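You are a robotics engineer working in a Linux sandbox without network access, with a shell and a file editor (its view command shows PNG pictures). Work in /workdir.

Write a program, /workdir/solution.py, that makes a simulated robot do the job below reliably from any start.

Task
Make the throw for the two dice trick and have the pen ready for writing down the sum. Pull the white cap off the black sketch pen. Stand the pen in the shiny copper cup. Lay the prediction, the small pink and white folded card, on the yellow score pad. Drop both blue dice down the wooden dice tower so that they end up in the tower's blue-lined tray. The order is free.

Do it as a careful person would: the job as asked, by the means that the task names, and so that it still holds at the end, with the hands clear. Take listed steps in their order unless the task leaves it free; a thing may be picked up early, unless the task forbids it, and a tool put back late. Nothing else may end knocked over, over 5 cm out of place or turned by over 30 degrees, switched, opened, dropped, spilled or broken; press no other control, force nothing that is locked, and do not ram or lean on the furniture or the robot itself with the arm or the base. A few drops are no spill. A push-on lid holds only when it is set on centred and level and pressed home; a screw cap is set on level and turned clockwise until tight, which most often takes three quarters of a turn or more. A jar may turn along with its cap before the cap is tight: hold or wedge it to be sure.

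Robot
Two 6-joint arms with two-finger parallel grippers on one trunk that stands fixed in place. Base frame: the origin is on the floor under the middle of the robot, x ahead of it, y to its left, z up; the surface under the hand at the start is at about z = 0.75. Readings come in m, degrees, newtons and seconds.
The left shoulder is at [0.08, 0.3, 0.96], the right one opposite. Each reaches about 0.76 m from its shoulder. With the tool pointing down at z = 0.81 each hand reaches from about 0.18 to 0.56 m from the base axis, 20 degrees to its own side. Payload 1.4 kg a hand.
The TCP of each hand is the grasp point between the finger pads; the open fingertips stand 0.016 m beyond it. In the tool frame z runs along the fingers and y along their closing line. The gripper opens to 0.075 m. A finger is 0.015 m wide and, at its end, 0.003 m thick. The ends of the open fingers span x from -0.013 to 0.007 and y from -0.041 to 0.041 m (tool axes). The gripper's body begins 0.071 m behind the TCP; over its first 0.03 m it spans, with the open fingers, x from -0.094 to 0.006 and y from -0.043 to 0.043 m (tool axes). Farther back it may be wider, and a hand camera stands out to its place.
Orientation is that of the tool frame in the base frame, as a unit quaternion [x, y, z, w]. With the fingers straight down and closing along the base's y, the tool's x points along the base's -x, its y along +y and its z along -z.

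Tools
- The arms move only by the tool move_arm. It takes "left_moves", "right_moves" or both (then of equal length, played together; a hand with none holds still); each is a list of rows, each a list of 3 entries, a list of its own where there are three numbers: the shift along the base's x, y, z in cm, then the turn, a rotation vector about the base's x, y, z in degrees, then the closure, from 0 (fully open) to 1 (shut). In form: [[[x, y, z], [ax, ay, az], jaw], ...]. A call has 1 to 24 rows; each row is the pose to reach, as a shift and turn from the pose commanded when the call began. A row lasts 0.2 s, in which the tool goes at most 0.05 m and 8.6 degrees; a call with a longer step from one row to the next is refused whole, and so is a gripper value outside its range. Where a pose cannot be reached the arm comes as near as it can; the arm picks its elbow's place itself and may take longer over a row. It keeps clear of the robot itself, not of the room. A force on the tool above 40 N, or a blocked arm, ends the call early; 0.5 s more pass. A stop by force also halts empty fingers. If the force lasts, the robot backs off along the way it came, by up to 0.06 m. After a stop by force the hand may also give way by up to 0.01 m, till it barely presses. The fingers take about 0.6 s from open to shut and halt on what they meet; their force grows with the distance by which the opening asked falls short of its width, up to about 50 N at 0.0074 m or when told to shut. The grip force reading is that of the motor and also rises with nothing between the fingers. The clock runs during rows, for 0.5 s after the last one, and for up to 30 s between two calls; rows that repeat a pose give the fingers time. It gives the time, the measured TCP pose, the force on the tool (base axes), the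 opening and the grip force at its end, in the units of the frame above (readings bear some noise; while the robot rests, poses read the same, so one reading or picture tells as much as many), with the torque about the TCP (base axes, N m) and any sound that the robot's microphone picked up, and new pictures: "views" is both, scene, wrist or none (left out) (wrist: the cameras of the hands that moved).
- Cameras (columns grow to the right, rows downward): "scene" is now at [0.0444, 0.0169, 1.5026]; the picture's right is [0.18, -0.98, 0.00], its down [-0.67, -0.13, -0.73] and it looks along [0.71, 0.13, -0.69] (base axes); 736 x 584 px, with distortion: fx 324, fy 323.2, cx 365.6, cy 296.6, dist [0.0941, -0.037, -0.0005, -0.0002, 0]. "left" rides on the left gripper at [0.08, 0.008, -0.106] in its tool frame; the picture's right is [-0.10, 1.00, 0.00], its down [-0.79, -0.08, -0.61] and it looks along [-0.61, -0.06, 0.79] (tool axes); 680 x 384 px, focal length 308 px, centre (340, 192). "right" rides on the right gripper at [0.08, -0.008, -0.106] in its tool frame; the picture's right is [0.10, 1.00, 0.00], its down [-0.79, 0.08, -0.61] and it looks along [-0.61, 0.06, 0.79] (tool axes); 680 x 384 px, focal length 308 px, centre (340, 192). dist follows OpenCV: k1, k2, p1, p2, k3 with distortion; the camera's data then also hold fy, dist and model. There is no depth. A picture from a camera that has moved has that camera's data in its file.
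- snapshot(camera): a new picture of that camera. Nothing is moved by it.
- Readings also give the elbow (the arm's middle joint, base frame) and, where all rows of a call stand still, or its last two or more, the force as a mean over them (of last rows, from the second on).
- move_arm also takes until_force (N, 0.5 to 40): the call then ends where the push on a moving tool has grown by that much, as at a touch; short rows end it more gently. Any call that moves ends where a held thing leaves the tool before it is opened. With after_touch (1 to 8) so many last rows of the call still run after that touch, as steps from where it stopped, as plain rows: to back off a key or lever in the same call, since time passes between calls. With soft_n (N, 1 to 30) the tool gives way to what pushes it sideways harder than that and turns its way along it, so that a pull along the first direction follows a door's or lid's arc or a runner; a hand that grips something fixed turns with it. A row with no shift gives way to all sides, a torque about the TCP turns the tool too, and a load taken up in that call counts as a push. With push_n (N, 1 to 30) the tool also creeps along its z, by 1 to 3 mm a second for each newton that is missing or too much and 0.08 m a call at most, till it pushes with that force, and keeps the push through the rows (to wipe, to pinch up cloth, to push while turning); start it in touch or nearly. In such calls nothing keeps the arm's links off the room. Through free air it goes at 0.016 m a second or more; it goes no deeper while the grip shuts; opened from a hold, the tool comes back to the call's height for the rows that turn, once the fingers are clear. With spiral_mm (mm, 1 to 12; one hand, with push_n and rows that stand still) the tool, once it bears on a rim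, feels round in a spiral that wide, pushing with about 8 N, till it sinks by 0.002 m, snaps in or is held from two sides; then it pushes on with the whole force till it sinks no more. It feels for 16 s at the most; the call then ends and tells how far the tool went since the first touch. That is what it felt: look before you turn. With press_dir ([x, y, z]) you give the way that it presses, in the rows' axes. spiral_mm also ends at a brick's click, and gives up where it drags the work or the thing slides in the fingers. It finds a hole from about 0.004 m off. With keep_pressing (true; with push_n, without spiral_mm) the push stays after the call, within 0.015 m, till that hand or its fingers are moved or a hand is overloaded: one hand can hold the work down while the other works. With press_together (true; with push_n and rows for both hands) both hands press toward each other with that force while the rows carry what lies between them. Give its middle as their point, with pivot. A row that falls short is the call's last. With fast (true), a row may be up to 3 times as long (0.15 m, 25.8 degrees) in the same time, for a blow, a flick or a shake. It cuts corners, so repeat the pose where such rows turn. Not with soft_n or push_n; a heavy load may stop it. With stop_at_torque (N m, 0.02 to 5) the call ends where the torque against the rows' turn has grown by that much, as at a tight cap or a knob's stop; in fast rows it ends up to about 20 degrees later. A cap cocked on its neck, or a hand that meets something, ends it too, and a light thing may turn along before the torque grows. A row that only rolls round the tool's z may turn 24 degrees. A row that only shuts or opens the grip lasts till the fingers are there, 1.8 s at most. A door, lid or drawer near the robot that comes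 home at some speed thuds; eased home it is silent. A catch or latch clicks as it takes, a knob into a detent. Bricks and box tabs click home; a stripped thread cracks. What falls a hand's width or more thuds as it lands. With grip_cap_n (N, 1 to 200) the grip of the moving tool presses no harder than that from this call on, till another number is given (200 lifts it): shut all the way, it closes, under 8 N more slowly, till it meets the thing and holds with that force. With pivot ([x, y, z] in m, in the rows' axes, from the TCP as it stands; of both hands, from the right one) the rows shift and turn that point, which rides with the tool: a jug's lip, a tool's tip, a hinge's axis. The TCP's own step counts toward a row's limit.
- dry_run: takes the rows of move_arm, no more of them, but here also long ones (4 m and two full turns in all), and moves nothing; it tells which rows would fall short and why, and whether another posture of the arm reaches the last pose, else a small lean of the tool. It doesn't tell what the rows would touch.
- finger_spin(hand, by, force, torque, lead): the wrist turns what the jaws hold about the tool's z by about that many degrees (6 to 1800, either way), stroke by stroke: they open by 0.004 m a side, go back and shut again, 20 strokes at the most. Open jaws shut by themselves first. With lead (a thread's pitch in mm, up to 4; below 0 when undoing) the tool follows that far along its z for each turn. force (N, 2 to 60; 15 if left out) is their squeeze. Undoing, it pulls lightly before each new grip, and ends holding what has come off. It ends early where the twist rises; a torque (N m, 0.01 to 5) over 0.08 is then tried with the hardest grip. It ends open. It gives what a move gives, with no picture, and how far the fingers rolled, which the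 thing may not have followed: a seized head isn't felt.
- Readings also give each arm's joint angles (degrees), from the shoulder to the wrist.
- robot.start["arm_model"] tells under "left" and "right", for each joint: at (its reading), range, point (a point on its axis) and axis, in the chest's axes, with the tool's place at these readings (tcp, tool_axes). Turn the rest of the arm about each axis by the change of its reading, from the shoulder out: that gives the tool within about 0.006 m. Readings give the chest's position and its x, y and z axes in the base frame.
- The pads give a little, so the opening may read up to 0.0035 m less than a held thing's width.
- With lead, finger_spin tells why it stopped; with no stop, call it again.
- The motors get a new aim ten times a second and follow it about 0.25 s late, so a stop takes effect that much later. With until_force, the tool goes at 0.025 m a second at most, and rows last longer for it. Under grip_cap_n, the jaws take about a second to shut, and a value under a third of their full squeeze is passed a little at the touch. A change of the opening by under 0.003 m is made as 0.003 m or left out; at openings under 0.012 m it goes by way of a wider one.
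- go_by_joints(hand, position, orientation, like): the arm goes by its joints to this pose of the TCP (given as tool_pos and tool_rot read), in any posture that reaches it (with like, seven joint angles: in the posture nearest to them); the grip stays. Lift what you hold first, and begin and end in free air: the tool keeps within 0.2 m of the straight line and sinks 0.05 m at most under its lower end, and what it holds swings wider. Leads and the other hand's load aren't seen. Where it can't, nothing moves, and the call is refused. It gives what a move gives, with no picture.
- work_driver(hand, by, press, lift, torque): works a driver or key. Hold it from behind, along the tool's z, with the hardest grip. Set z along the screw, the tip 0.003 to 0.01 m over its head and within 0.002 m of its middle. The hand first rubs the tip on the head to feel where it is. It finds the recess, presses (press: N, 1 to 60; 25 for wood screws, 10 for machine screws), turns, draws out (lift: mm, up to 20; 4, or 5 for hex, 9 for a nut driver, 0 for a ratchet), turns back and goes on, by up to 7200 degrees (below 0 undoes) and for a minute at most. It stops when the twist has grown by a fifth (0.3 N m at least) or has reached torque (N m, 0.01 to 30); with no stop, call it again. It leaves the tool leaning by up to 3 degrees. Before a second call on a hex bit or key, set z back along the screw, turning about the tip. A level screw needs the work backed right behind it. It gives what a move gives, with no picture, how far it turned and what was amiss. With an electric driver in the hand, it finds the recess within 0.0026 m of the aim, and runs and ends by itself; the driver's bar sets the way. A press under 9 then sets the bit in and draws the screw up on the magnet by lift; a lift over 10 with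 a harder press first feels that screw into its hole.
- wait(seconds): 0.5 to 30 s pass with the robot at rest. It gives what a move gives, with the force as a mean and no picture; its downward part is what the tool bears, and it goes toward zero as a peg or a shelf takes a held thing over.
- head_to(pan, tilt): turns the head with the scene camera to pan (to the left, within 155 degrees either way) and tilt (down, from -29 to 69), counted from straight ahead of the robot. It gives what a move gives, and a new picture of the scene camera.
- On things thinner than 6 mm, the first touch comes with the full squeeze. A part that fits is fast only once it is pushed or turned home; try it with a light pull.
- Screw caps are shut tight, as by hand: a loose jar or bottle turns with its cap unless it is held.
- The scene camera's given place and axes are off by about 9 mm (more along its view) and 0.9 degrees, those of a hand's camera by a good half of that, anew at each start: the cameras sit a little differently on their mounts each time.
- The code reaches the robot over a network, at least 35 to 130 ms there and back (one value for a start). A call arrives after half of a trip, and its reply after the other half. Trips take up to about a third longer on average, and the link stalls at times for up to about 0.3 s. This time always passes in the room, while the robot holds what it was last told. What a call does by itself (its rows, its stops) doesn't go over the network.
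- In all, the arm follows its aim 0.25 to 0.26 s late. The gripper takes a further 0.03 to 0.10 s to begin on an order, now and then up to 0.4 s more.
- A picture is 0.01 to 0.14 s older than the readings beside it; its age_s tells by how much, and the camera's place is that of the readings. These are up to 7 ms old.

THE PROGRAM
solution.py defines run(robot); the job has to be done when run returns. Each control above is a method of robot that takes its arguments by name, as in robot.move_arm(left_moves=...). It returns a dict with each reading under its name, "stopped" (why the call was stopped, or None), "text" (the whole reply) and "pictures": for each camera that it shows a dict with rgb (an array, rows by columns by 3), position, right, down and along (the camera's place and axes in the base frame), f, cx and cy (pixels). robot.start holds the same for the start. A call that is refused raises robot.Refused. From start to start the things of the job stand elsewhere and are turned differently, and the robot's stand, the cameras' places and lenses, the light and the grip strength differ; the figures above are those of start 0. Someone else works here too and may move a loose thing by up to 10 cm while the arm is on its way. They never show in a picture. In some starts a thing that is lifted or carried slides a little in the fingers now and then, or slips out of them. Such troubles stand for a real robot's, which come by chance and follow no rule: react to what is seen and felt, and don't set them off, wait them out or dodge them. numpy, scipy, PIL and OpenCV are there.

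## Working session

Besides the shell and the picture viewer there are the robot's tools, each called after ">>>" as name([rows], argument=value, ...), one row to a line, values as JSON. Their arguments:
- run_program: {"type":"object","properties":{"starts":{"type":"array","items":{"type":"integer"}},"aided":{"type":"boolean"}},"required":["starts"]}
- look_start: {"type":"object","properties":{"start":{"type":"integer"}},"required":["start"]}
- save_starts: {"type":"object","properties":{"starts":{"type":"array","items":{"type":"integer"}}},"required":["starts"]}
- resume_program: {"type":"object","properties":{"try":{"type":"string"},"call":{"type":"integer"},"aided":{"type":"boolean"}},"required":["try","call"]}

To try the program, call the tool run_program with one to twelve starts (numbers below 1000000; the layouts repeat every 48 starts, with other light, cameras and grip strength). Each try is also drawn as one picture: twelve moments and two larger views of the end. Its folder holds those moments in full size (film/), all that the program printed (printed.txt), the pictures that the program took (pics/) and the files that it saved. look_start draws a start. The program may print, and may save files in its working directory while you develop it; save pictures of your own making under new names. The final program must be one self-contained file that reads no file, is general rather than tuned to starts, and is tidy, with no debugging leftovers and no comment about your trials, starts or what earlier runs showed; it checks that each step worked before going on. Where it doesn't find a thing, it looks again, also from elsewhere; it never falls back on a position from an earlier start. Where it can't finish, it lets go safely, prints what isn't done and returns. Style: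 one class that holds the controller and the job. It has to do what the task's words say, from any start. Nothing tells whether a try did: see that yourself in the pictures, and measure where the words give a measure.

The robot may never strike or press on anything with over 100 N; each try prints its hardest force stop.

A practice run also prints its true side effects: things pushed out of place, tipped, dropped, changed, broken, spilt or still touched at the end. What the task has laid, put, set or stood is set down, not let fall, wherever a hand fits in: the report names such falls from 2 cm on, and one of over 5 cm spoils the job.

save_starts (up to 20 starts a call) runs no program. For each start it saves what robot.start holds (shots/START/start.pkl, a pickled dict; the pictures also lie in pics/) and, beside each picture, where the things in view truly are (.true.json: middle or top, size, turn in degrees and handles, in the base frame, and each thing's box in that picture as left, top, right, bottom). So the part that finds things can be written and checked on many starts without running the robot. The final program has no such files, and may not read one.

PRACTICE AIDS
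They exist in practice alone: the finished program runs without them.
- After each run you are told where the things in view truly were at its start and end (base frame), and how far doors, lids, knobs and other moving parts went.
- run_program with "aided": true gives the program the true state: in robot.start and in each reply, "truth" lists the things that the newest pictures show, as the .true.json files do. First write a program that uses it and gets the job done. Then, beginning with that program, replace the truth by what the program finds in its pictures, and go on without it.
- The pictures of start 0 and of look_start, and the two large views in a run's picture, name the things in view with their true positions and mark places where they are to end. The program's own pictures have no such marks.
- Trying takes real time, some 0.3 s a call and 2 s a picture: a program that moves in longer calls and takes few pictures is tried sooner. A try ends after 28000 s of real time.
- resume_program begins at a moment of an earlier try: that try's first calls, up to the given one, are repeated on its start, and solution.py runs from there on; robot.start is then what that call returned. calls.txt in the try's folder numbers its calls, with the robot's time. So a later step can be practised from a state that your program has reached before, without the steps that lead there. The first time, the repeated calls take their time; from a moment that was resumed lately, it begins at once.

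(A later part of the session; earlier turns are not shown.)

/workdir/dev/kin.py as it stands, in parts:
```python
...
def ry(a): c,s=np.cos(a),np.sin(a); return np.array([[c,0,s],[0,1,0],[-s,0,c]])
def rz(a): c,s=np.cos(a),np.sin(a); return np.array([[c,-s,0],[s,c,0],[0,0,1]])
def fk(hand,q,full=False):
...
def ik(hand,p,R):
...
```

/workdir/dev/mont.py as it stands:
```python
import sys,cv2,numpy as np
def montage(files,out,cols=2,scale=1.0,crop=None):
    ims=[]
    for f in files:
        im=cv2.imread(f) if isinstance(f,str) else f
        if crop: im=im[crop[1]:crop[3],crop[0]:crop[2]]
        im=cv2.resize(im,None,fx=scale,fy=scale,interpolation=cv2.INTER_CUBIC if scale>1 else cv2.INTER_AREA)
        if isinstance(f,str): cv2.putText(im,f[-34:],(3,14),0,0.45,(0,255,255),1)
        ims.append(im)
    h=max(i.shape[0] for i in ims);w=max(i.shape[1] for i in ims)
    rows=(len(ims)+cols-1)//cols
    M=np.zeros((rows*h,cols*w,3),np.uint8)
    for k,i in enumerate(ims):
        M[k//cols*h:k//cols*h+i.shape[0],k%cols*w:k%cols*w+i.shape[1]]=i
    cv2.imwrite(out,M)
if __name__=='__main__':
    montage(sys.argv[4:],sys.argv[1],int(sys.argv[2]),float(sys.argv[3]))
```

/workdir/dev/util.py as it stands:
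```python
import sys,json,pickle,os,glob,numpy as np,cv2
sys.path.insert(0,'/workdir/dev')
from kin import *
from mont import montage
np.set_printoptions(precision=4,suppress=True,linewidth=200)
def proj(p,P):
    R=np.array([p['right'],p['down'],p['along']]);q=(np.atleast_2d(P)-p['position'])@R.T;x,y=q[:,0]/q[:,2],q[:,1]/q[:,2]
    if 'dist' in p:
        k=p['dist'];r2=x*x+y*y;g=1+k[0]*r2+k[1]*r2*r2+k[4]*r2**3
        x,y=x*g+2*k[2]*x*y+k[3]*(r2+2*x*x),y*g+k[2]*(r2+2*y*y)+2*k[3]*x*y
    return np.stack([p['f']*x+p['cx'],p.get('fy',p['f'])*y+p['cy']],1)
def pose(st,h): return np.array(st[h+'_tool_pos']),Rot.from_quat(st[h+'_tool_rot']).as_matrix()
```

>>> run_program(starts=[0,1,8,18], aided=true)

```text
start 0: the program ran to its end; ended at 104 s after 59 calls; force stops 0; side effects: none; picture: runs/005_start0/film.png
truly, at the start (base frame, m): black sketch pen middle [0.445, 0.144, 0.755], turned -85.0 degrees; copper cup top [0.396, 0.354, 0.754], turned -2.0 degrees; folded card middle [0.582, 0.338, 0.75], turned 8.0 degrees; score pad middle [0.733, 0.208, 0.754], turned -98.0 degrees; blue die middle [0.531, 0.08, 0.759], turned -82.0 degrees; dice tower middle [0.635, -0.199, 0.865], turned -105.0 degrees; blue die middle [0.721, 0.028, 0.759], turned 0.0 degrees; conjuring cup middle [0.396, 0.354, 0.79], turned -2.0 degrees; pen cap middle [0.44, 0.201, 0.755], turned -85.0 degrees; folded card leaf middle [0.583, 0.331, 0.764], turned to 0.3 degrees (shut -50.0, open 120.0); paper drawer middle [0.529, -0.5, 0.643], slid to 0.0 (shut 0.0, open 0.3); dice drawer middle [0.529, 0.6, 0.643], slid to 0.0 (shut 0.0, open 0.3)
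truly, at the end (base frame, m): black sketch pen middle [0.445, 0.144, 0.755], turned -85.0 degrees; folded card middle [0.582, 0.338, 0.75], turned 8.0 degrees; score pad middle [0.733, 0.208, 0.754], turned -98.0 degrees; blue die middle [0.531, 0.08, 0.759], turned -82.0 degrees; dice tower middle [0.635, -0.199, 0.865], turned -105.0 degrees; blue die middle [0.721, 0.028, 0.759], turned 0.0 degrees; conjuring cup middle [0.396, 0.354, 0.79], turned -2.0 degrees; dice tray middle [0.445, 0.785, 0.769], turned -88.0 degrees
truly, parts that move: folded card leaf turns from -50 (shut) to 120 (open) degrees: 0.3 at the start, 0.3 to 0.3 on the way, 0.3 at the end; paper drawer slides from 0 (shut) to 300 (open) mm: 0 at the start, 0 to 0 on the way, 0 at the end; dice drawer slides from 0 (shut) to 300 (open) mm: 0 at the start, 0 to 0 on the way, 0 at the end; card box tongue turns from 0 (shut) to 95 (open) degrees: -7 at the start, -7 to -7 on the way, -7 at the end

start 1: the program crashed; ended at 6 s after 3 calls; force stops 0; side effects: none; picture: runs/005_start1/film.png
truly, at the start (base frame, m): black sketch pen middle [0.395, 0.044, 0.755], turned -85.0 degrees; copper cup top [0.523, 0.268, 0.754], turned 41.0 degrees; folded card middle [0.425, 0.218, 0.75], turned -178.0 degrees; score pad middle [0.648, 0.022, 0.754], turned -123.0 degrees; blue die middle [0.395, -0.07, 0.759], turned 75.0 degrees; dice tower middle [0.677, -0.336, 0.865], turned 23.0 degrees; blue die middle [0.715, -0.148, 0.759], turned -17.0 degrees; folded card leaf middle [0.425, 0.225, 0.764], turned to 0.3 degrees (shut -50.0, open 120.0); conjuring cup middle [0.523, 0.268, 0.79], turned 41.0 degrees; pen cap middle [0.39, 0.101, 0.755], turned -85.0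 degrees; dice drawer middle [0.479, 0.5, 0.643], slid to 0.0 (shut 0.0, open 0.3); white die middle [0.585, 0.595, 0.758], turned -40.0 degrees; paper drawer middle [0.479, -0.6, 0.643], slid to 0.0 (shut 0.0, open 0.3); white die middle [0.55, 0.65, 0.758], turned -78.0 degrees; dice tray middle [0.395, 0.685, 0.769], turned -88.0 degrees; white die middle [0.615, 0.65, 0.758], turned -110.0 degrees
truly, at the end (base frame, m): black sketch pen middle [0.395, 0.044, 0.755], turned -85.0 degrees; copper cup top [0.523, 0.268, 0.754], turned 41.0 degrees; folded card middle [0.425, 0.218, 0.75], turned -178.0 degrees; score pad middle [0.648, 0.022, 0.754], turned -123.0 degrees; blue die middle [0.395, -0.07, 0.759], turned 75.0 degrees; dice tower middle [0.677, -0.336, 0.865], turned 23.0 degrees; blue die middle [0.715, -0.148, 0.759], turned -17.0 degrees; dice tray middle [0.395, 0.685, 0.769], turned -88.0 degrees; folded card leaf middle [0.425, 0.225, 0.764], turned to 0.3 degrees (shut -50.0, open 120.0); dice drawer middle [0.479, 0.5, 0.643], slid to 0.0 (shut 0.0, open 0.3)
truly, parts that move: folded card leaf turns from -50 (shut) to 120 (open) degrees: 0.3 at the start, 0.3 to 0.3 on the way, 0.3 at the end; dice drawer slides from 0 (shut) to 300 (open) mm: 0 at the start, 0 to 0 on the way, 0 at the end; paper drawer slides from 0 (shut) to 300 (open) mm: 0 at the start, 0 to 0 on the way, 0 at the end
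Traceback (most recent call last):
  File "solution.py", line 65, in run
    T={t['name']:t for t in st['truth']};tw=T['dice tower'];cup=np.array(T['conjuring cup']['centre'])
                                                                         ~^^^^^^^^^^^^^^^^^
KeyError: 'conjuring cup'

start 8: the program ran to its end; ended at 104 s after 59 calls; force stops 0; side effects: none; picture: runs/005_start8/film.png
truly, at the start (base frame, m): black sketch pen middle [0.395, 0.094, 0.755], turned -85.0 degrees; copper cup top [0.367, 0.293, 0.754], turned 163.0 degrees; folded card middle [0.511, 0.355, 0.75], turned -120.0 degrees; score pad middle [0.644, 0.109, 0.754], turned 100.0 degrees; blue die middle [0.519, -0.091, 0.759], turned -17.0 degrees; dice tower middle [0.672, -0.285, 0.865], turned -179.0 degrees; blue die middle [0.565, -0.002, 0.759], turned -133.0 degrees; conjuring cup middle [0.367, 0.293, 0.79], turned 163.0 degrees; folded card leaf middle [0.505, 0.358, 0.764], turned to 0.3 degrees (shut -50.0, open 120.0); pen cap middle [0.39, 0.151, 0.755], turned -85.0 degrees; paper drawer middle [0.479, -0.55, 0.643], slid to 0.0 (shut 0.0, open 0.3); dice drawer middle [0.479, 0.55, 0.643], slid to 0.0 (shut 0.0, open 0.3); white die middle [0.585, 0.645, 0.758], turned -40.0 degrees
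truly, at the end (base frame, m): black sketch pen middle [0.395, 0.094, 0.755], turned -85.0 degrees; folded card middle [0.511, 0.355, 0.75], turned -120.0 degrees; score pad middle [0.644, 0.109, 0.754], turned 100.0 degrees; blue die middle [0.519, -0.091, 0.759], turned -17.0 degrees; dice tower middle [0.672, -0.285, 0.865], turned -179.0 degrees; blue die middle [0.565, -0.002, 0.759], turned -133.0 degrees; conjuring cup middle [0.367, 0.293, 0.79], turned 163.0 degrees; dice tray middle [0.395, 0.735, 0.769], turned -88.0 degrees; folded card leaf middle [0.505, 0.358, 0.764], turned to 0.3 degrees (shut -50.0, open 120.0); dice drawer middle [0.479, 0.55, 0.643], slid to 0.0 (shut 0.0, open 0.3); paper drawer middle [0.479, -0.55, 0.643], slid to 0.0 (shut 0.0, open 0.3)
truly, parts that move: folded card leaf turns from -50 (shut) to 120 (open) degrees: 0.3 at the start, 0.3 to 0.3 on the way, 0.3 at the end; paper drawer slides from 0 (shut) to 300 (open) mm: 0 at the start, 0 to 0 on the way, 0 at the end; dice drawer slides from 0 (shut) to 300 (open) mm: 0 at the start, 0 to 0 on the way, 0 at the end; card box tongue turns from 0 (shut) to 95 (open) degrees: -7 at the start, -7 to -7 on the way, -7 at the end; card box flap turns from 0 (shut) to 90 (open) degrees: 37 at the start, 37 to 37 on the way, 37 at the end; card box right tab turns from 90 (shut) to 95 (open) degrees: 80 at the start, 80 to 80 on the way, 80 at the end

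start 18: the program ran to its end; ended at 103 s after 59 calls; force stops 0; side effects: none; picture: runs/005_start18/film.png
truly, at the start (base frame, m): black sketch pen middle [0.445, 0.094, 0.755], turned -85.0 degrees; folded card middle [0.569, 0.329, 0.75], turned -149.0 degrees; score pad middle [0.609, 0.18, 0.754], turned -149.0 degrees; blue die middle [0.5, 0.002, 0.759], turned 143.0 degrees; dice tower middle [0.609, -0.184, 0.865], turned -78.0 degrees; blue die middle [0.711, -0.037, 0.759], turned 153.0 degrees; conjuring cup middle [0.415, 0.241, 0.79], turned 13.0 degrees; pen cap middle [0.44, 0.151, 0.755], turned -85.0 degrees; folded card leaf middle [0.566, 0.336, 0.764], turned to 0.3 degrees (shut -50.0, open 120.0); paper drawer middle [0.529, -0.55, 0.643], slid to 0.0 (shut 0.0, open 0.3); dice drawer middle [0.529, 0.55, 0.643], slid to 0.0 (shut 0.0, open 0.3); white die middle [0.635, 0.645, 0.758], turned -40.0 degrees
truly, at the end (base frame, m): black sketch pen middle [0.445, 0.094, 0.755], turned -85.0 degrees; folded card middle [0.569, 0.329, 0.75], turned -149.0 degrees; score pad middle [0.609, 0.18, 0.754], turned -149.0 degrees; blue die middle [0.5, 0.002, 0.759], turned 143.0 degrees; dice tower middle [0.609, -0.184, 0.865], turned -78.0 degrees; blue die middle [0.711, -0.037, 0.759], turned 153.0 degrees; dice tray middle [0.445, 0.735, 0.769], turned -88.0 degrees; conjuring cup middle [0.415, 0.241, 0.79], turned 13.0 degrees
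truly, parts that move: folded card leaf turns from -50 (shut) to 120 (open) degrees: 0.3 at the start, 0.3 to 0.3 on the way, 0.3 at the end; paper drawer slides from 0 (shut) to 300 (open) mm: 0 at the start, 0 to 0 on the way, 0 at the end; dice drawer slides from 0 (shut) to 300 (open) mm: 0 at the start, 0 to 0 on the way, 0 at the end; number nine tile turns from 0 (shut) to 118 (open) degrees: -0 at the start, -0 to -0 on the way, -0 at the end; card box right tab turns from 90 (shut) to 95 (open) degrees: 80 at the start, 80 to 80 on the way, 80 at the end; card box tongue turns from 0 (shut) to 95 (open) degrees: -7 at the start, -7 to -7 on the way, -7 at the end; card box flap turns from 0 (shut) to 90 (open) degrees: 37 at the start, 37 to 37 on the way, 37 at the end
```

```bash
cd /workdir; ls runs/005_start1/pics; cat > dev/reg0.py <<'E'
from util import *
from scipy.optimize import least_squares
def cam_R(p): return np.array([p['right'],p['down'],p['along']])
def moved(p,x):
    q=dict(p);D=Rot.from_rotvec(x[:3]).as_matrix()
    for k in('right','down','along'): q[k]=D@p[k]
    q['position']=p['position']+x[3:];return q
RES=0.002;X0,Y0,NX,NY=0.2,-0.7,400,700
gx,gy=np.meshgrid(X0+RES*np.arange(NX),Y0+RES*np.arange(NY),indexing='ij');G=np.stack([gx,gy,0*gx+0.75],-1).reshape(-1,3)
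def feat(rgb):
    f=rgb.astype(np.float32)+3
    return np.log(f)
def tablemask(rgb):
    f=cv2.GaussianBlur(rgb.astype(np.float32),(0,0),1.2);r,g,b=f[...,0],f[...,1],f[...,2]
    m=(r>1.12*g)&(r>1.08*b)&((g-b)<0.45*(r-b))&(r>25)
    return cv2.erode(m.astype(np.uint8),np.ones((7,7)))
def ortho(p,blur,rng=2):
    uv=proj(p,G).reshape(NX,NY,2).astype(np.float32);d=((G-p['position'])@p['along']).reshape(NX,NY)
    dist=np.linalg.norm(G-p['position'],axis=1).reshape(NX,NY)
    uv[(d<0.02)|(dist>rng)]=-10
    L=feat(cv2.GaussianBlur(p['rgb'].astype(np.float32),(0,0),blur));F=L[...,1]
    o=cv2.remap(F,uv[...,0],uv[...,1],cv2.INTER_LINEAR);m=cv2.remap(tablemask(p['rgb']),uv[...,0],uv[...,1],cv2.INTER_NEAREST).astype(np.float32)
    def nb(s): return cv2.GaussianBlur(o*m,(0,0),s)/(cv2.GaussianBlur(m,(0,0),s)+1e-4)
    f=(nb(1.3)-nb(5))*m
    return f,m
def register(p,ref,verbose=False):
    Rf,Rm=ref;cur=p
    for it,(S,H) in enumerate([(22,22),(8,16),(4,14),(3,14)]):
        f,m=ortho(cur,1.2,(cur['position'][2]-0.75)*3)
        A=[];Bq=[];sc=[]
        for i in range(H+S,NX-H-S,10):
            for j in range(H+S,NY-H-S,10):
                mm=m[i-H:i+H+1,j-H:j+H+1]
                if mm.mean()<0.6 or Rm[i-H:i+H+1,j-H:j+H+1].mean()<0.6: continue
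                c=cv2.matchTemplate(Rf[i-H-S:i+H+S+1,j-H-S:j+H+S+1],f[i-H:i+H+1,j-H:j+H+1],cv2.TM_CCOEFF_NORMED)
                a,b=np.unravel_index(c.argmax(),c.shape)
                if c[a,b]<0.3 or a in(0,2*S) or b in(0,2*S): continue
                da=(c[a-1,b]-c[a+1,b])/(2*(c[a-1,b]-2*c[a,b]+c[a+1,b]));db=(c[a,b-1]-c[a,b+1])/(2*(c[a,b-1]-2*c[a,b]+c[a,b+1]))
                A.append([X0+RES*i,Y0+RES*j,0.75]);Bq.append([X0+RES*(i+a-S+da),Y0+RES*(j+b-S+db),0.75]);sc.append(c[a,b])
        if len(A)<8: return None,0,0,0
        A=np.array(A);Bq=np.array(Bq);ray=A-cur['position']
        def res(x):
            r=ray@Rot.from_rotvec(x[:3]).as_matrix().T;o=cur['position']+x[3:]
            return ((o+r*((0.75-o[2])/r[:,2:]))-Bq)[:,:2].ravel()/0.001
        x=np.zeros(6)
        for fs in ([10,4,2] if it==0 else [2,1]): x=least_squares(res,x,loss='cauchy',f_scale=fs,x_scale=[.01,.01,.01,.002,.002,.002]).x
        e=np.linalg.norm(res(x).reshape(-1,2),axis=1);cur=moved(cur,x)
    return cur,len(A),np.median(e),np.median(sc)
def true_head(st):
    p=st['pictures']['scene'];P=[];U=[]
    def corners(t):
        s=np.array(t['size'])/2
        if t['tilt']==90: s=s[[2,1,0]]
        c=np.array([[a,b,c] for a in(-1,1) for b in(-1,1) for c in(-1,1)])*s
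        return c@rz(np.radians(t['yaw'])).T+t['centre']
    T=[t for t in st['truth'] if 'box' in t and t['name'] in('blue die','white die','score pad','pen cap','dice tray','black sketch pen')]
    def res(x):
        q=moved(p,x);r=[]
        for t in T:
            u=proj(q,corners(t));b=np.array(t['box'],float)
            r+=list((u.min(0)+u.max(0))/2-(b[:2]+b[2:])/2) if t['name'] not in('dice tray','black sketch pen') else []
        return np.r_[r,x[:3]/0.01*0.4,x[3:]/0.006*0.4]
    s=least_squares(res,np.zeros(6),x_scale=[.01]*6,loss='soft_l1');print('head err',np.degrees(s.x[:3]),s.x[3:],s.fun.round(1),[t['name'] for t in T])
    return moved(p,s.x)
if __name__=='__main__':
  for run in sys.argv[1:]:
    log=pickle.load(open(run+'/log.pkl','rb'))
    hs=[e['st'] for e in log if 'scene' in e['st']['pictures']][0]
    ref=ortho(true_head(hs),0.5);out=[]
    for e in log:
        st=e['st']
        for h in('left','right'):
            if h in st['pictures']:
                p=st['pictures'][h];q,n,med,sc=register(p,ref)
                P,R=pose(st,h)
                if q is None: print(h,'fail');continue
                D=cam_R(q).T@cam_R(p);dt=q['position']+D@(P-p['position'])-P
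                print(h[0],np.delete(st[h+'_joint angles'],2).round(0),'n%3d %.1f %.2f'%(n,med,sc),'rot',np.degrees(Rot.from_matrix(D).as_rotvec()).round(1),'tcp',(dt*1e3).round(1),'servo',((P-e['cmd'][h][0])*1e3).round(0))
                out.append(dict(h=h,q=np.delete(st[h+'_joint angles'],2),P=P,R=R,D=D,dt=dt,n=n,med=med,sc=sc,given={k:v for k,v in p.items() if k!='rgb'},true={k:v for k,v in q.items() if k!='rgb'},cmd=e['cmd'][h]))
    pickle.dump(out,open(run+'/reg.pkl','wb'))
E
cd dev; time python3 reg0.py ../runs/005_start0
```

```text
000_left.json
000_left.png
000_right.json
000_right.png
000_scene.json
000_scene.png
003_scene.json
003_scene.png
head err [0. 0. 0.] [0. 0. 0.] [0. 0. 0. 0. 0. 0.] []
l [38. 56. 50. 76. 90.  2.] n344 1.0 0.84 rot [1.2 1.6 5. ] tcp [-3.   4.8  3.7] servo [3. 2. 6.]
l [-2. 43. 62. 58. 91. 18.] n482 1.6 0.90 rot [-1.6  1.5  4.4] tcp [ 2.9 -2.7  5.6] servo [-1. -0.  5.]
l [10. 34. 83. 57. 94.  3.] n436 1.1 0.83 rot [-0.5  1.8  5. ] tcp [ 0.  -0.4  5.7] servo [-0. -3. -1.]
l [ 10.  43.  76.  65.  81. -43.] n245 1.3 0.77 rot [1.3 2.6 4.9] tcp [-2.3  5.7  8.3] servo [-1.  2.  2.]
l [  9.  47.  70.  68.  81. -43.] n272 1.3 0.76 rot [1.3 2.6 4.7] tcp [-2.8  4.7  8.4] servo [-1.  2.  1.]
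l [  8.  44.  76.  65.  81. -45.] n215 1.4 0.74 rot [1.3 2.7 4.5] tcp [-2.6  4.1  7.6] servo [-1. -0. -4.]
l [  9.  44.  74.  68.  81. -43.] n244 1.1 0.76 rot [1.5 2.7 4.7] tcp [-2.1  6.   7.8] servo [-1.  5. -7.]
l [  9.  44.  75.  65.  81. -43.] n233 1.3 0.76 rot [1.3 2.7 4.8] tcp [-2.6  6.1  8.1] servo [ 2.  4. -1.]
l [ 23.  41.  71.  53.  78. -43.] n332 0.9 0.88 rot [0.6 3.8 4.6] tcp [-8.6  9.9  2.1] servo [-2.  2. -9.]
l [36. 37. 89. 53. 78. 51.] n171 1.0 0.84 rot [1.3 2.4 4.9] tcp [5.5 4.  3. ] servo [-1.  1. -3.]
l [ -2.  29.  82.  54.  69. -44.] n595 1.3 0.90 rot [-0.6  4.1  4. ] tcp [-6.7  4.8  8.3] servo [0. 0. 2.]
l [  4.  53.  51.  66. 112.  33.] n335 1.6 0.72 rot [-1.3 -0.6  4.5] tcp [ 7.8  0.3 -1.2] servo [1. 0. 3.]
l [  4.  60.  38.  72. 111.  33.] n333 1.5 0.71 rot [-1.2 -0.5  4.2] tcp [ 6.8 -1.4 -0.9] servo [1. 1. 2.]
l [  3.  55.  50.  66. 111.  32.] n300 1.7 0.67 rot [-1.1 -0.6  4.3] tcp [ 7.8 -2.2 -1.9] servo [-1. -1. -9.]
l [  4.  54.  47.  70. 111.  33.] n369 1.6 0.73 rot [-1.1 -0.5  4.6] tcp [ 7.9  0.7 -1.5] servo [-3.  4. -6.]
l [  4.  54.  50.  67. 111.  33.] n331 1.5 0.68 rot [-1.1 -0.6  4.5] tcp [ 7.7  0.9 -2. ] servo [-1.  3. -2.]
l [20. 23. 94. 55. 92. 30.] n421 1.0 0.87 rot [-0.   1.7  5.3] tcp [ 2.1 -0.8  3.7] servo [ 1.  4. -1.]
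l [  6.  35.  88.  46.  84. -16.] n354 1.0 0.88 rot [-0.4  2.9  4.6] tcp [-4.1  0.3  7.4] servo [-2.  0.  0.]
l [ 41.  50.  65.  57.  82. -43.] n184 1.2 0.76 rot [2.  3.1 4.5] tcp [-7.  14.4  2.8] servo [2. 2. 5.]
l [ 33.  23. 101.  49.  86.   3.] n363 1.0 0.86 rot [0.7 2.7 4.6] tcp [-4.   3.1  4.9] servo [-1. -0. -4.]
l [32. 24. 98. 50. 86.  2.] n423 0.9 0.88 rot [0.6 2.7 4.6] tcp [-4.1  2.8  5.4] servo [-0.  1. -0.]
l [ 31.  21. 103.  49.  86.   1.] n396 1.0 0.87 rot [0.6 2.6 4.7] tcp [-3.9  2.9  5.5] servo [ 0.  1. -4.]
l [ 33.  21. 100.  52.  86.   3.] n426 1.0 0.88 rot [0.7 2.6 4.9] tcp [-3.1  4.4  5.2] servo [-3.  5. -8.]
l [ 33.  21. 101.  49.  86.   3.] n427 1.0 0.88 rot [0.5 2.7 4.9] tcp [-3.2  4.4  5.5] servo [3. 0. 5.]
r [-26.  14. 109.  56.  69.  48.] n283 0.8 0.86 rot [ 2.2  0.9 -1.5] tcp [-3.1  7.4 -9. ] servo [-2.  0.  2.]
r [ 29.  60.  40.  68. 103.  84.] n307 1.1 0.82 rot [-0.   1.1 -2.1] tcp [-1.6 -2.3 -3.6] servo [ 1. -2.  6.]
r [ -3.  19. 100.  39.  83. -44.] n310 0.9 0.83 rot [ 1.5  0.7 -1.7] tcp [-2.3 14.9 -9.8] servo [ 1. -2. -2.]
r [ 20.  18. 121.  38.  93. -20.] n158 0.9 0.76 rot [ 0.3  0.3 -1.6] tcp [ 1.7 10.1 -5.5] servo [-3.  2.  0.]
r [ 19.  21. 117.  39.  93. -21.] n157 1.1 0.76 rot [ 0.1  0.5 -1.6] tcp [ 1.3 10.6 -5.5] servo [-4.  4. -1.]
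r [ 22.  21. 118.  39.  93. -18.] n144 1.2 0.76 rot [ 0.1  0.3 -1.8] tcp [ 2.   8.3 -6.4] servo [-2.  1. -4.]
r [ 20.  18. 118.  42.  93. -20.] n173 1.0 0.78 rot [ 0.2  0.3 -1.8] tcp [ 1.6 10.7 -6.9] servo [-3.  3. -2.]
r [ 20.  18. 120.  39.  93. -20.] n161 1.0 0.78 rot [ 0.1  0.4 -1.8] tcp [ 1.6 11.  -5.5] servo [-1.  2.  4.]
r [-10.  13. 121.  42.  75. -42.] n170 1.0 0.76 rot [ 1.   0.6 -1.7] tcp [ 1.7 16.9 -7.5] servo [-3. -2. -1.]
r [15. 38. 85. 45. 81. 75.] n264 1.1 0.88 rot [ 0.3  1.4 -2.1] tcp [-1.6 -2.  -5.3] servo [ 1. -0.  5.]
r [39. 38. 81. 42. 89. 13.] n236 1.2 0.81 rot [-0.4  0.7 -1.8] tcp [ 5.4  0.1 -7.2] servo [-1. -1.  4.]
r [21. 41. 82. 71. 88. 77.] n147 0.8 0.83 rot [-0.4  0.7 -2.1] tcp [ 1.3  0.4 -4. ] servo [3. 2. 3.]
r [20. 43. 78. 73. 88. 77.] n146 1.0 0.80 rot [-0.3  0.6 -2. ] tcp [ 0.7  0.3 -4.3] servo [-1.  1.  1.]
r [22. 43. 80. 72. 88. 79.] n133 0.8 0.78 rot [-0.5  0.7 -2.2] tcp [ 1.7 -1.6 -4.5] servo [-3. -3. -6.]
r [20. 40. 81. 74. 88. 78.] n156 0.8 0.84 rot [-0.5  0.7 -2.1] tcp [ 1.  1. -5.] servo [-0.  1. -3.]
r [21. 40. 82. 72. 88. 78.] n151 0.9 0.82 rot [-0.3  0.8 -2.1] tcp [ 1.2 -0.  -4. ] servo [0. 2. 4.]
r [-15.  31.  84.  70.  71.  45.] n196 1.0 0.81 rot [ 1.4  0.7 -2.1] tcp [ -2.9   5.4 -10.6] servo [-2. -0.  1.]
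r [ 19.  21.  99.  40. 106.  57.] n462 1.1 0.88 rot [ 0.6  0.9 -1.9] tcp [-2.   2.4 -3.9] servo [-1. -1.  1.]
r [-21.  10. 115.  44. 100.  38.] n321 0.8 0.88 rot [ 1.8  0.3 -1.8] tcp [-3.4 10.7 -7.2] servo [ 4. -5.  1.]
r [  3.  23.  92.  55.  68. -32.] n267 1.4 0.72 rot [ 0.5  1.  -2.4] tcp [-0.8 11.1 -7.5] servo [-1. -1.  2.]
r [  3.  26.  88.  56.  68. -32.] n259 1.5 0.72 rot [ 0.5  1.  -2.5] tcp [-1.1 11.  -7.5] servo [-3.  0.  3.]
r [  6.  25.  91.  55.  68. -30.] n244 1.4 0.71 rot [ 0.4  1.1 -2.4] tcp [-1.  10.9 -7.9] servo [-1.  1. -3.]
r [  4.  24.  90.  58.  68. -32.] n270 1.2 0.71 rot [ 0.4  1.  -2.2] tcp [-1.3 12.6 -8. ] servo [-3.  4. -7.]
r [  4.  24.  92.  56.  68. -32.] n257 1.4 0.71 rot [ 0.4  1.  -2.2] tcp [-1.3 13.  -7.5] servo [-1.  3.  0.]
real	0m38.733s
user	0m58.701s
sys	0m1.289s
```

```bash
cd /workdir/dev; python3 - <<'E'
import re
s=open('reg0.py').read()
s=s.replace("return cur,len(A),np.median(e),np.median(sc)","cur['corr']=(proj(prev,A)[e<3],Bq[e<3])\n    return cur,len(A),np.median(e),np.median(sc)").replace("cur=moved(cur,x)","prev=cur;cur=moved(cur,x)")
s=s.replace("print(h[0],np.delete","0 and print(h[0],np.delete").replace("out.append(dict(h=h,","out.append(dict(head={k:v for k,v in hs['pictures']['scene'].items() if k!='rgb'},h=h,")
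open('reg0.py','w').write(s)
E
(python3 reg0.py ../runs/005_start0 ../runs/005_start8 & python3 reg0.py ../runs/005_start18; wait)
cat > fit0.py <<'E'
from util import *
from reg0 import moved
from scipy.optimize import least_squares
def torque(h,q):
    P,R,s,e,w,W=fk(h,q,True);sg=1 if h=='left' else -1
    A=rz(-sg*np.radians(q[0]));ay=A[:,1];a6=A@ry(np.radians(q[1]+q[2]+q[3]))[:,0]*-sg
    g=np.array([0,0,-9.81]);c=W+R[:,2]*0.06
    m=[(1.4,(s+e)/2),(1.0,(e+w)/2),(0.45,(w+W)/2),(0.4,W),(0.6,c)]
    T=lambda o,a,k:sum(a@np.cross(x-o,mm*g) for mm,x in m[k:])
    return np.array([0,T(s,ay,0),T(e,ay,1),T(w,ay,2),T(W,a6,4),0])
def fit(run,mode):
    D=pickle.load(open(run+'/reg.pkl','rb'));head=D[0]['head']
    rng=np.random.default_rng(0)
    for d in D:
        u,X=d['true']['corr'];k=rng.permutation(len(u))[:40];g=d['given']
        d['ray']=np.c_[(u[k]-[g['cx'],g['cy']])/g['f'],np.ones(len(k))]@np.array([g['right'],g['down'],g['along']])@d['R']
        d['hr']=X[k]-head['position'];d['o']=d['R'].T@(g['position']-d['P']);d['q2']=ik(d['h'],d['P'],d['R'])[0];d['tau']=torque(d['h'],d['q2'])
    sig=np.r_[[0.01]*3,[0.006]*3,np.tile(np.r_[[3]*6,[0.006]*3,[0.003]*3,[0.2 if 'c' in mode else 1e-6]*6,[0.005 if 'b' in mode else 1e-7]*3,[0.02 if 'b' in mode else 1e-7]*3],2)]
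    def res(y,split=False):
        x=y*sig;r=[];H=Rot.from_rotvec(x[:3]).as_matrix();ho=head['position']+x[3:6]
        for d in D:
            a=x[6:30] if d['h']=='left' else x[30:54]
            P,R=fk(d['h'],d['q2']+a[:6]+a[12:18]*d['tau'])
            Bq=Rot.from_rotvec(a[21:24]).as_matrix();b0=np.array([0.06,0.3 if d['h']=='left' else -0.3,0.96]);P=Bq@(P-b0)+b0+a[18:21];R=Bq@R
            o=P+R@(d['o']+a[9:12]);ray=d['ray']@Rot.from_rotvec(a[6:9]).as_matrix().T@R.T
            hr=d['hr']@H.T
            r.append(((o+ray*(0.75-o[2])/ray[:,2:])-(ho+hr*(0.75-ho[2])/hr[:,2:]))[:,:2]*1e3)
        if split: return r
        return np.r_[np.concatenate(r).ravel()/3,y]
    s=least_squares(res,np.zeros(54),loss='soft_l1');x=s.x*sig;r=res(s.x,True)
    print(run,mode,'rms',np.sqrt(np.mean(np.concatenate(r)**2)).round(2),'mean-per-view rms',np.sqrt(np.mean([a.mean(0)**2 for a in r])).round(2),'head',np.degrees(x[:3]).round(2),(x[3:6]*1e3).round(1))
    for a in(x[6:30],x[30:54]): print('  dq',a[:6].round(2),'cam',np.degrees(a[6:9]).round(2),(a[9:12]*1e3).round(1),'comp',a[12:18].round(2),'base',(a[18:21]*1e3).round(1),np.degrees(a[21:24]).round(2))
for run in sys.argv[1:]:
    for mode in('','c','cb'): fit(run,mode)
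E
time python3 fit0.py ../runs/005_start0 ../runs/005_start8 ../runs/005_start18
```

```text
head err [0. 0. 0.] [0. 0. 0.] [0. 0. 0. 0. 0. 0.] []
head err [0. 0. 0.] [0. 0. 0.] [0. 0. 0. 0. 0. 0.] []
head err [0. 0. 0.] [0. 0. 0.] [0. 0. 0. 0. 0. 0.] []
../runs/005_start0  rms 1.85 mean-per-view rms 1.3 head [-1.41  0.72  0.08] [-1.  11.5 15.7]
  dq [-0.41  0.43  0.79  0.11 -0.3   4.88] cam [0.5  0.69 0.01] [ -0.1  -2.7 -11. ] comp [-0.  0. -0.  0. -0.  0.] base [ 0.  0. -0.] [ 0. -0. -0.]
  dq [-0.37  0.64  0.2   0.77 -0.13  1.11] cam [-0.03 -0.23  0.03] [-2.2 -1.7 -4.6] comp [ 0.  0.  0.  0.  0. -0.] base [ 0. -0.  0.] [-0. -0. -0.]
../runs/005_start0 c rms 1.57 mean-per-view rms 1.03 head [-1.44  0.73  0.02] [-2.1 11.  13.7]
  dq [-0.18 -1.02  1.69  0.2  -0.34  5.09] cam [0.44 0.77 0.03] [-0.3 -3.2 -6.8] comp [ 0.    0.07 -0.11  1.26  0.16 -0.  ] base [ 0.  0. -0.] [ 0. -0.  0.]
  dq [-0.43 -1.18  1.3   0.16 -0.07  1.15] cam [-0.02 -0.12  0.04] [-3.6 -1.3 -2.6] comp [ 0.    0.09  0.07  0.22  0.1  -0.  ] base [ 0. -0. -0.] [-0. -0.  0.]
../runs/005_start0 cb rms 1.42 mean-per-view rms 0.95 head [-1.3   0.17  0.07] [-4.9  6.6 10.3]
  dq [-0.2   0.49  0.92 -0.49 -0.51  5.14] cam [0.4  0.77 0.04] [-0.2 -3.9 -8.6] comp [-0.    0.02  0.01  1.07  0.18  0.  ] base [ 1.8 -0.6  3.8] [ 0.18 -0.27  0.03]
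  dq [-0.38  0.55 -0.02  0.77 -0.25  1.29] cam [ 0.05 -0.06  0.04] [-3.7 -0.8 -3.8] comp [0.   0.03 0.11 0.03 0.45 0.  ] base [ 1.  -2.8 -4.8] [-0.09 -1.05 -0.05]
../runs/005_start8  rms 6.18 mean-per-view rms 3.32 head [-0.59  0.32 -0.05] [-11.   -6.1  25.7]
  dq [ 0.37  0.99 -0.61  2.11  2.71  1.66] cam [ 0.02 -0.34 -0.1 ] [ 1.3  4.5 -2.9] comp [-0.  0. -0.  0. -0.  0.] base [0. 0. 0.] [ 0. -0.  0.]
  dq [ 0.11  0.48  0.53  0.93  0.3  -1.79] cam [ 0.14 -0.13  0.04] [ -0.6  -2.6 -10.2] comp [-0.  0.  0.  0. -0.  0.] base [-0. -0.  0.] [-0. -0. -0.]
../runs/005_start8 c rms 5.76 mean-per-view rms 2.95 head [-0.61 -0.02 -0.06] [-16.4  -6.3  21.1]
  dq [ 0.51 -1.29  0.82  1.4   2.43  1.92] cam [-0.46 -0.31 -0.1 ] [ 0.6  3.8 -1. ] comp [0.   0.12 0.01 1.61 0.06 0.  ] base [ 0.  0. -0.] [-0.  0.  0.]
  dq [ 0.2  -1.89  1.8   0.73  0.39 -1.68] cam [0.22 0.12 0.04] [-2.3 -1.8 -5.4] comp [-0.    0.09 -0.01  0.75  0.24  0.  ] base [-0. -0. -0.] [ 0. -0.  0.]
../runs/005_start8 cb rms 5.4 mean-per-view rms 2.78 head [-0.67 -0.48 -0.47] [-14.5  -4.2  10.7]
  dq [ 0.98 -3.14 -2.38  1.41  2.7   2.23] cam [-0.64 -0.34 -0.09] [-0.1  2.8 -1.6] comp [-0.    0.22  0.88  0.69 -0.02  0.  ] base [ 8.8  0.7 -7.6] [-0.59 -0.26 -0.14]
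  dq [-0.19  0.67 -0.11  1.15  0.21 -1.59] cam [ 0.25 -0.14  0.03] [-2.3 -1.4 -5. ] comp [0.   0.03 0.19 0.31 0.18 0.  ] base [-0.5  1.8 -1.6] [ 0.09 -1.33 -0.03]
../runs/005_start18  rms 2.71 mean-per-view rms 1.96 head [-0.02  0.65  1.15] [20.  -0.4 13.8]
  dq [-1.48  0.91 -0.42 -1.24 -0.96 -0.58] cam [0.26 0.17 0.04] [ 0.8 -0.2  0.4] comp [-0.  0.  0.  0.  0.  0.] base [-0.  0.  0.] [ 0. -0. -0.]
  dq [ 0.38  0.52 -0.61 -3.24 -0.54  4.69] cam [-0.22 -0.26 -0.03] [-0.3  3.  -6.3] comp [ 0.  0. -0. -0.  0. -0.] base [-0. -0.  0.] [-0.  0. -0.]
../runs/005_start18 c rms 2.11 mean-per-view rms 1.25 head [-0.08  0.42  1.73] [14.3  0.4  6.3]
  dq [-1.72 -5.42  3.89 -1.8  -0.9  -0.24] cam [-0.11  0.18  0.05] [-1.9 -2.2 12.8] comp [-0.    0.24 -0.04  1.19  4.52 -0.  ] base [-0.  0. -0.] [ 0. -0. -0.]
  dq [ 1.13 -0.86  0.05 -3.77 -0.54  4.81] cam [-0.2  -0.28 -0.03] [-0.7  3.9 -4.1] comp [ 0.    0.06  0.13 -0.04  0.47 -0.  ] base [-0. -0.  0.] [0. 0. 0.]
../runs/005_start18 cb rms 1.82 mean-per-view rms 1.31 head [-0.02 -0.25  0.5 ] [8.  0.3 1.4]
  dq [-0.55  0.05  1.97 -2.54 -1.22 -0.17] cam [-0.26  0.06  0.06] [-1.  -3.2  6.5] comp [ 0.    0.07 -0.    0.39  1.73  0.  ] base [0.6 1.7 1.3] [ 0.02 -1.51  0.08]
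  dq [ 0.03 -0.19  0.24 -4.08 -0.53  4.95] cam [-0.1  -0.29 -0.04] [-0.1  4.7 -4.3] comp [0.   0.03 0.06 0.08 0.52 0.  ] base [-6.4 -2.  -0.4] [ 0.12 -0.37  0.  ]
real	0m28.504s
user	0m40.113s
sys	0m0.181s
```

```bash
cd /workdir/dev; cat > fit1.py <<'E'
from util import *
from fit0 import torque
from scipy.optimize import least_squares
def fit(run,mode,show=False):
    D=pickle.load(open(run+'/reg.pkl','rb'));head=D[0]['head'];HR=np.array([head['right'],head['down'],head['along']])
    rng=np.random.default_rng(0)
    if show: print([(d['n'],round(d['med'],1),round(float(d['sc']),2)) for d in D if d['sc']<0.6 or d['med']>2])
    D=[d for d in D if d['sc']>0.55 and d['med']<2.5]
    for d in D:
        u,X=d['true']['corr'];k=rng.permutation(len(u))[:40];g=d['given']
        d['n2']=(u[k]-[g['cx'],g['cy']])/g['f'];d['C']=np.array([g['right'],g['down'],g['along']])@d['R']
        q=(X[k]-head['position'])@HR.T;d['h2']=q[:,:2]/q[:,2:];d['o']=d['R'].T@(g['position']-d['P']);d['q2']=ik(d['h'],d['P'],d['R'])[0];d['tau']=torque(d['h'],d['q2'])
    on=lambda c,v:v if c in mode else 1e-7
    sig=np.r_[[0.01]*3,[0.006]*3,np.tile(np.r_[[3]*6,[0.006]*3,[0.003]*3,[on('c',0.3)]*6,[on('s',0.3)]*6,[on('g',0.01)]*6,on('w',0.02),on('w',0.02)],2),on('f',0.02),on('f',0.02)]
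    def res(y,split=False):
        x=y*sig;r=[];H=Rot.from_rotvec(x[:3]).as_matrix();ho=head['position']+x[3:6]
        for d in D:
            a=x[6:38] if d['h']=='left' else x[38:70]
            P,R=fk(d['h'],d['q2']+a[:6]+a[12:18]*d['tau']+a[18:24]*np.tanh(d['tau']/0.05)+a[24:30]*(d['q2']-[0,30,80,50,90,0]))
            n=d['n2']*(1+a[30]+a[31]*(d['n2']**2).sum(1,keepdims=True))
            o=P+R@(d['o']+a[9:12]);ray=np.c_[n,np.ones(len(n))]@d['C']@Rot.from_rotvec(a[6:9]).as_matrix().T@R.T
            n=d['h2']*(1+x[70]+x[71]*(d['h2']**2).sum(1,keepdims=True))
            hr=np.c_[n,np.ones(len(n))]@HR@H.T
            r.append(((o+ray*(0.75-o[2])/ray[:,2:])-(ho+hr*(0.75-ho[2])/hr[:,2:]))[:,:2]*1e3)
        if split: return r
        return np.r_[np.concatenate(r).ravel()/3,y]
    s=least_squares(res,np.zeros(72),loss='soft_l1');x=s.x*sig;r=res(s.x,True)
    print(run[-7:],mode,'rms',np.sqrt(np.mean(np.concatenate(r)**2)).round(2),'per-view',np.sqrt(np.mean([a.mean(0)**2 for a in r])).round(2),'head',np.degrees(x[:3]).round(2),(x[3:6]*1e3).round(1),x[70:].round(3))
    if show:
      for a in(x[6:38],x[38:70]): print('  dq',a[:6].round(2),'cam',np.degrees(a[6:9]).round(2),(a[9:12]*1e3).round(1),'c',a[13:17].round(2),'s',a[19:23].round(2),'g',a[24:30].round(3),'w',a[30:].round(3))
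for run in sys.argv[1:]:
    for mode in('','c','s','g','w','f','csgwf'): fit(run,mode,len(mode)>3)
E
sed -i 's/^for run in sys.argv\[1:\]:$/for run in (sys.argv[1:] if __name__=="__main__" else []):/' fit0.py
time python3 fit1.py ../runs/005_start0 ../runs/005_start8 ../runs/005_start18
```

```text
_start0  rms 1.85 per-view 1.3 head [-1.4   0.72  0.08] [-1.  11.5 15.7] [-0.  0.]
_start0 c rms 1.56 per-view 1.03 head [-1.44  0.73  0.02] [-2.1 11.1 13.7] [-0. -0.]
_start0 s rms 1.73 per-view 1.19 head [-1.41  0.83  0.02] [ 1.1 11.4 16. ] [0. 0.]
_start0 g rms 1.54 per-view 1.0 head [-1.35  0.81 -0.2 ] [ 1.6  9.  10.5] [-0. -0.]
_start0 w rms 1.78 per-view 1.26 head [-1.44  0.71  0.03] [-1.1 12.3 15.5] [-0.  0.]
_start0 f rms 1.85 per-view 1.3 head [-1.4   0.73  0.08] [ 0.1 11.5 14.6] [0.002 0.   ]
[]
_start0 csgwf rms 1.44 per-view 0.92 head [-1.42  0.8  -0.29] [-0.3 10.4 12.9] [-0.004 -0.004]
  dq [ 0.43 -0.4  -0.19  0.93 -0.25  5.22] cam [0.61 0.49 0.03] [ 0.7 -2.6 -5.7] c [ 0.07  0.06 -0.    0.03] s [-0.   -0.    0.3   0.13] g [-0.008 -0.004 -0.002  0.003 -0.004  0.001] w [-0.007 -0.   ]
  dq [-0.56 -0.11  2.31 -0.27 -0.13  1.17] cam [-0.02 -0.3   0.05] [-3.8 -1.3 -3.1] c [ 0.   -0.06  0.03 -0.02] s [-0.    0.02  0.07  0.04] g [-0.004 -0.009 -0.014 -0.005  0.003  0.004] w [-0.001  0.006]
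_start8  rms 4.77 per-view 2.58 head [-0.61  0.41 -0.07] [-10.   -5.7  26.9] [-0. -0.]
_start8 c rms 4.45 per-view 2.27 head [-0.6   0.08 -0.13] [-15.1  -6.1  23.5] [-0.  0.]
_start8 s rms 4.64 per-view 2.42 head [-0.65  0.24 -0.18] [-11.5  -5.4  26.3] [-0. -0.]
_start8 g rms 4.37 per-view 2.24 head [-0.68  0.13 -0.16] [-14.4  -5.4  22.6] [-0.  0.]
_start8 w rms 4.78 per-view 2.56 head [-0.63  0.38 -0.08] [-10.4  -5.3  26.2] [0. 0.]
_start8 f rms 4.78 per-view 2.57 head [-0.64  0.42 -0.08] [-13.9  -5.   32.3] [-0.007 -0.005]
[(93, np.float64(2.3), 0.72), (67, np.float64(2.4), 0.65), (79, np.float64(2.6), 0.78), (64, np.float64(3.0), 0.67), (92, np.float64(2.4), 0.78), (98, np.float64(2.7), 0.81), (76, np.float64(2.5), 0.77)]
_start8 csgwf rms 4.14 per-view 1.93 head [-0.69 -0.12 -0.14] [-19.1  -4.5  24. ] [-0.003  0.003]
  dq [ 0.57  9.48 -8.75  1.97  2.56  1.81] cam [-0.23 -0.16 -0.11] [ 0.5  5.3 -1.1] c [-1.08  1.87  0.41 -0.02] s [ 0.03 -0.03  0.06  0.1 ] g [-0.001  0.138  0.01   0.002  0.004  0.004] w [-0.002  0.002]
  dq [ 0.07 -1.24  0.    1.88  0.37 -1.73] cam [ 0.3  -0.02  0.03] [-2.6 -1.7 -2.1] c [ 0.04  0.15 -0.14 -0.02] s [-0.01 -0.    0.2   0.44] g [ 0.002  0.012  0.004 -0.007  0.023  0.003] w [0.004 0.002]
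start18  rms 2.71 per-view 1.97 head [-0.02  0.66  1.16] [20.  -0.4 13.8] [0. 0.]
start18 c rms 2.1 per-view 1.24 head [-0.09  0.41  1.74] [14.1  0.7  6.2] [-0.  0.]
start18 s rms 2.62 per-view 1.92 head [-0.04  0.59  1.14] [19.2  0.4 13.7] [0. 0.]
start18 g rms 2.05 per-view 1.25 head [-0.22  0.34  2.17] [14.1  3.8  3.1] [-0. -0.]
start18 w rms 2.66 per-view 1.92 head [-0.04  0.72  1.14] [21.2  0.3 14.2] [-0.  0.]
start18 f rms 2.71 per-view 1.97 head [-0.    0.58  1.17] [18.6 -0.8 14. ] [-0.002  0.004]
[]
start18 csgwf rms 1.74 per-view 1.04 head [0.02 0.1  2.18] [12.1  0.3  3.3] [0.001 0.009]
  dq [-2.24 -8.43  6.28 -1.93 -0.59 -0.24] cam [-0.02  0.08  0.03] [-2.3 -1.5 12.9] c [ 0.63 -0.5  -0.07  0.  ] s [-0.03  0.03  0.16  0.15] g [ 0.006 -0.075 -0.024 -0.019 -0.02   0.005] w [0.007 0.007]
  dq [ 1.62 -1.36 -0.17 -3.3  -0.53  4.91] cam [-0.09 -0.27 -0.04] [-1.6  4.8 -1.6] c [ 0.16 -0.02  0.03 -0.01] s [-0.01 -0.   -0.06  0.06] g [-0.003 -0.016 -0.001 -0.006 -0.001  0.   ] w [0.006 0.003]
real	1m58.138s
user	2m24.875s
sys	0m0.507s
```

```bash
cd /workdir/dev; python3 - <<'E'
from util import *
D=pickle.load(open('../runs/005_start8/reg.pkl','rb'))
for d in D:
    if d['h']=='left': print(d['q'].round(0),'n%3d %.1f %.2f'%(d['n'],d['med'],d['sc']),'rot',np.degrees(Rot.from_matrix(d['D']).as_rotvec()).round(1),'tcp',(d['dt']*1e3).round(1),d['given']['age_s'],d['P'].round(2))
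import reg0
log=pickle.load(open('../runs/005_start8/log.pkl','rb'))
hs=[e['st'] for e in log if 'scene' in e['st']['pictures']][0]
f,m=reg0.ortho(hs['pictures']['scene'],0.5)
ims=[np.clip(128+f*1500,0,255).astype(np.uint8)]
L=[e['st']['pictures']['left'] for e in log if 'left' in e['st']['pictures']]
Dl=[d for d in D if d['h']=='left']
for k in (0,3,12):
    p=dict(Dl[k]['true']);p['rgb']=L[k]['rgb'];f,m=reg0.ortho(p,1.2,0.8);ims.append(np.clip(128+f*1500,0,255).astype(np.uint8))
montage([cv2.cvtColor(i[::-1,::-1][50:,50:600],cv2.COLOR_GRAY2BGR) for i in ims],'../view/a.png',2,1.2)
print([ (t['name'],t.get('box')) for t in hs['truth']])
E
```

```text
[-17.  34.  89.  54.  75.  22.] n311 1.2 0.82 rot [1.9 3.3 1. ] tcp [-4.7 11.1 -7.2] 0.038 [0.44 0.35 0.86]
[ 18.  55.  60.  69.  87. -34.] n219 1.0 0.81 rot [3.7 1.1 1.2] tcp [ 1.9 16.2 -3.2] 0.023 [0.47 0.18 0.82]
[ 12.  38.  67.  74.  73. -72.] n 93 2.3 0.72 rot [-1.7 -0.6  0.9] tcp [ -7.6  23.1 -15.5] 0.027 [0.47 0.21 0.91]
[-13.  26.  96.  62.  75.  25.] n299 1.2 0.82 rot [2.3 3.2 0.8] tcp [-4.  12.2 -7.1] 0.017 [0.39 0.31 0.89]
[-13.  28.  92.  63.  75.  26.] n310 1.1 0.82 rot [2.4 3.  1.1] tcp [-3.8 13.8 -7.4] 0.043 [0.4  0.32 0.9 ]
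[-15.  28.  94.  63.  75.  23.] n303 1.2 0.82 rot [2.3 3.2 0.8] tcp [-3.6 11.5 -7.4] 0.035 [0.39 0.33 0.89]
[-13.  26.  94.  65.  75.  25.] n308 1.1 0.83 rot [2.4 3.1 1.1] tcp [-3.5 13.7 -7.1] 0.028 [0.39 0.31 0.9 ]
[-13.  26.  95.  62.  75.  25.] n309 1.2 0.82 rot [2.3 3.1 1.2] tcp [-4.  13.7 -6.8] 0.02 [0.39 0.31 0.9 ]
[ 22.  64.  34.  64.  78. -32.] n236 1.1 0.79 rot [3.7 2.6 2.2] tcp [ -6.4  19.1 -13.4] 0.032 [0.57 0.08 0.87]
[ 20.  48.  57.  80.  86. -26.] n370 0.9 0.83 rot [3.9 1.1 0.9] tcp [ 2.4 14.5 -4.3] 0.035 [0.45 0.17 0.9 ]
[-10.  24.  95.  61.  99.  29.] n314 1.1 0.77 rot [2.5 2.2 1.2] tcp [-3.6 12.2 -2.1] 0.033 [0.38 0.36 0.89]
[ 22.  47.  60.  78. 100.  35.] n318 1.0 0.83 rot [3.7 0.5 1.2] tcp [-0.2 20.6 -3.1] 0.028 [0.44 0.15 0.89]
[ 21.  52.  52.  82. 100.  35.] n324 1.0 0.83 rot [3.7 0.5 1. ] tcp [-1.4 18.6 -3.3] 0.02 [0.45 0.15 0.89]
[ 20.  47.  62.  78. 100.  34.] n278 1.0 0.84 rot [3.8 0.8 1.1] tcp [-1.2 18.9 -3.7] 0.036 [0.44 0.17 0.88]
[ 22.  47.  57.  81. 100.  35.] n365 0.9 0.83 rot [3.7 0.6 1.2] tcp [-0.  20.7 -3.7] 0.028 [0.44 0.15 0.9 ]
[ 22.  47.  59.  79. 100.  35.] n329 1.0 0.84 rot [3.7 0.6 1.3] tcp [-0.4 21.1 -3.2] 0.021 [0.44 0.15 0.89]
[-11.  32.  92.  41.  75. -21.] n355 0.9 0.81 rot [1.8 3.3 1.8] tcp [-3.  11.6 -5.5] 0.029 [0.47 0.36 0.85]
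[ 39.  32.  79.  53.  90. -14.] n366 1.0 0.80 rot [3.8 0.5 1.9] tcp [ 2.9 19.5 -7.4] 0.025 [0.4  0.03 0.91]
[ 37.  42.  61.  66.  67. -44.] n 67 2.4 0.65 rot [-2.9 -4.1  5. ] tcp [-17.5  36.7 -16.5] 0.029 [ 0.41 -0.01  0.92]
[ 28.  27.  89.  60.  80. -56.] n 79 2.6 0.78 rot [-2.6  1.3 -0.1] tcp [  6.1  27.  -20.3] 0.023 [0.4  0.13 0.9 ]
[ 27.  28.  85.  61.  80. -57.] n 64 3.0 0.67 rot [-4.  -0.9  3.6] tcp [ -9.6  24.9 -29.6] 0.039 [0.41 0.13 0.9 ]
[ 26.  26.  91.  59.  80. -58.] n 92 2.4 0.78 rot [-2.3  1.2  0.3] tcp [  4.8  26.2 -19.4] 0.021 [0.4  0.14 0.9 ]
[ 28.  26.  87.  62.  80. -57.] n 98 2.7 0.81 rot [-2.7 -2.4 -0.3] tcp [ -0.3  27.5 -29.5] 0.024 [0.4  0.13 0.91]
[ 28.  26.  89.  60.  80. -57.] n 76 2.5 0.77 rot [-3.9 -1.7 -1.1] tcp [  2.1  26.4 -31.2] 0.026 [0.4  0.13 0.91]
[('black sketch pen', None), ('copper cup', None), ('folded card', None), ('score pad', None), ('blue die', None), ('dice tower', None), ('blue die', None), ('conjuring cup', None), ('dice tray', None), ('folded card leaf', None), ('dice drawer', None), ('paper drawer', None)]
```

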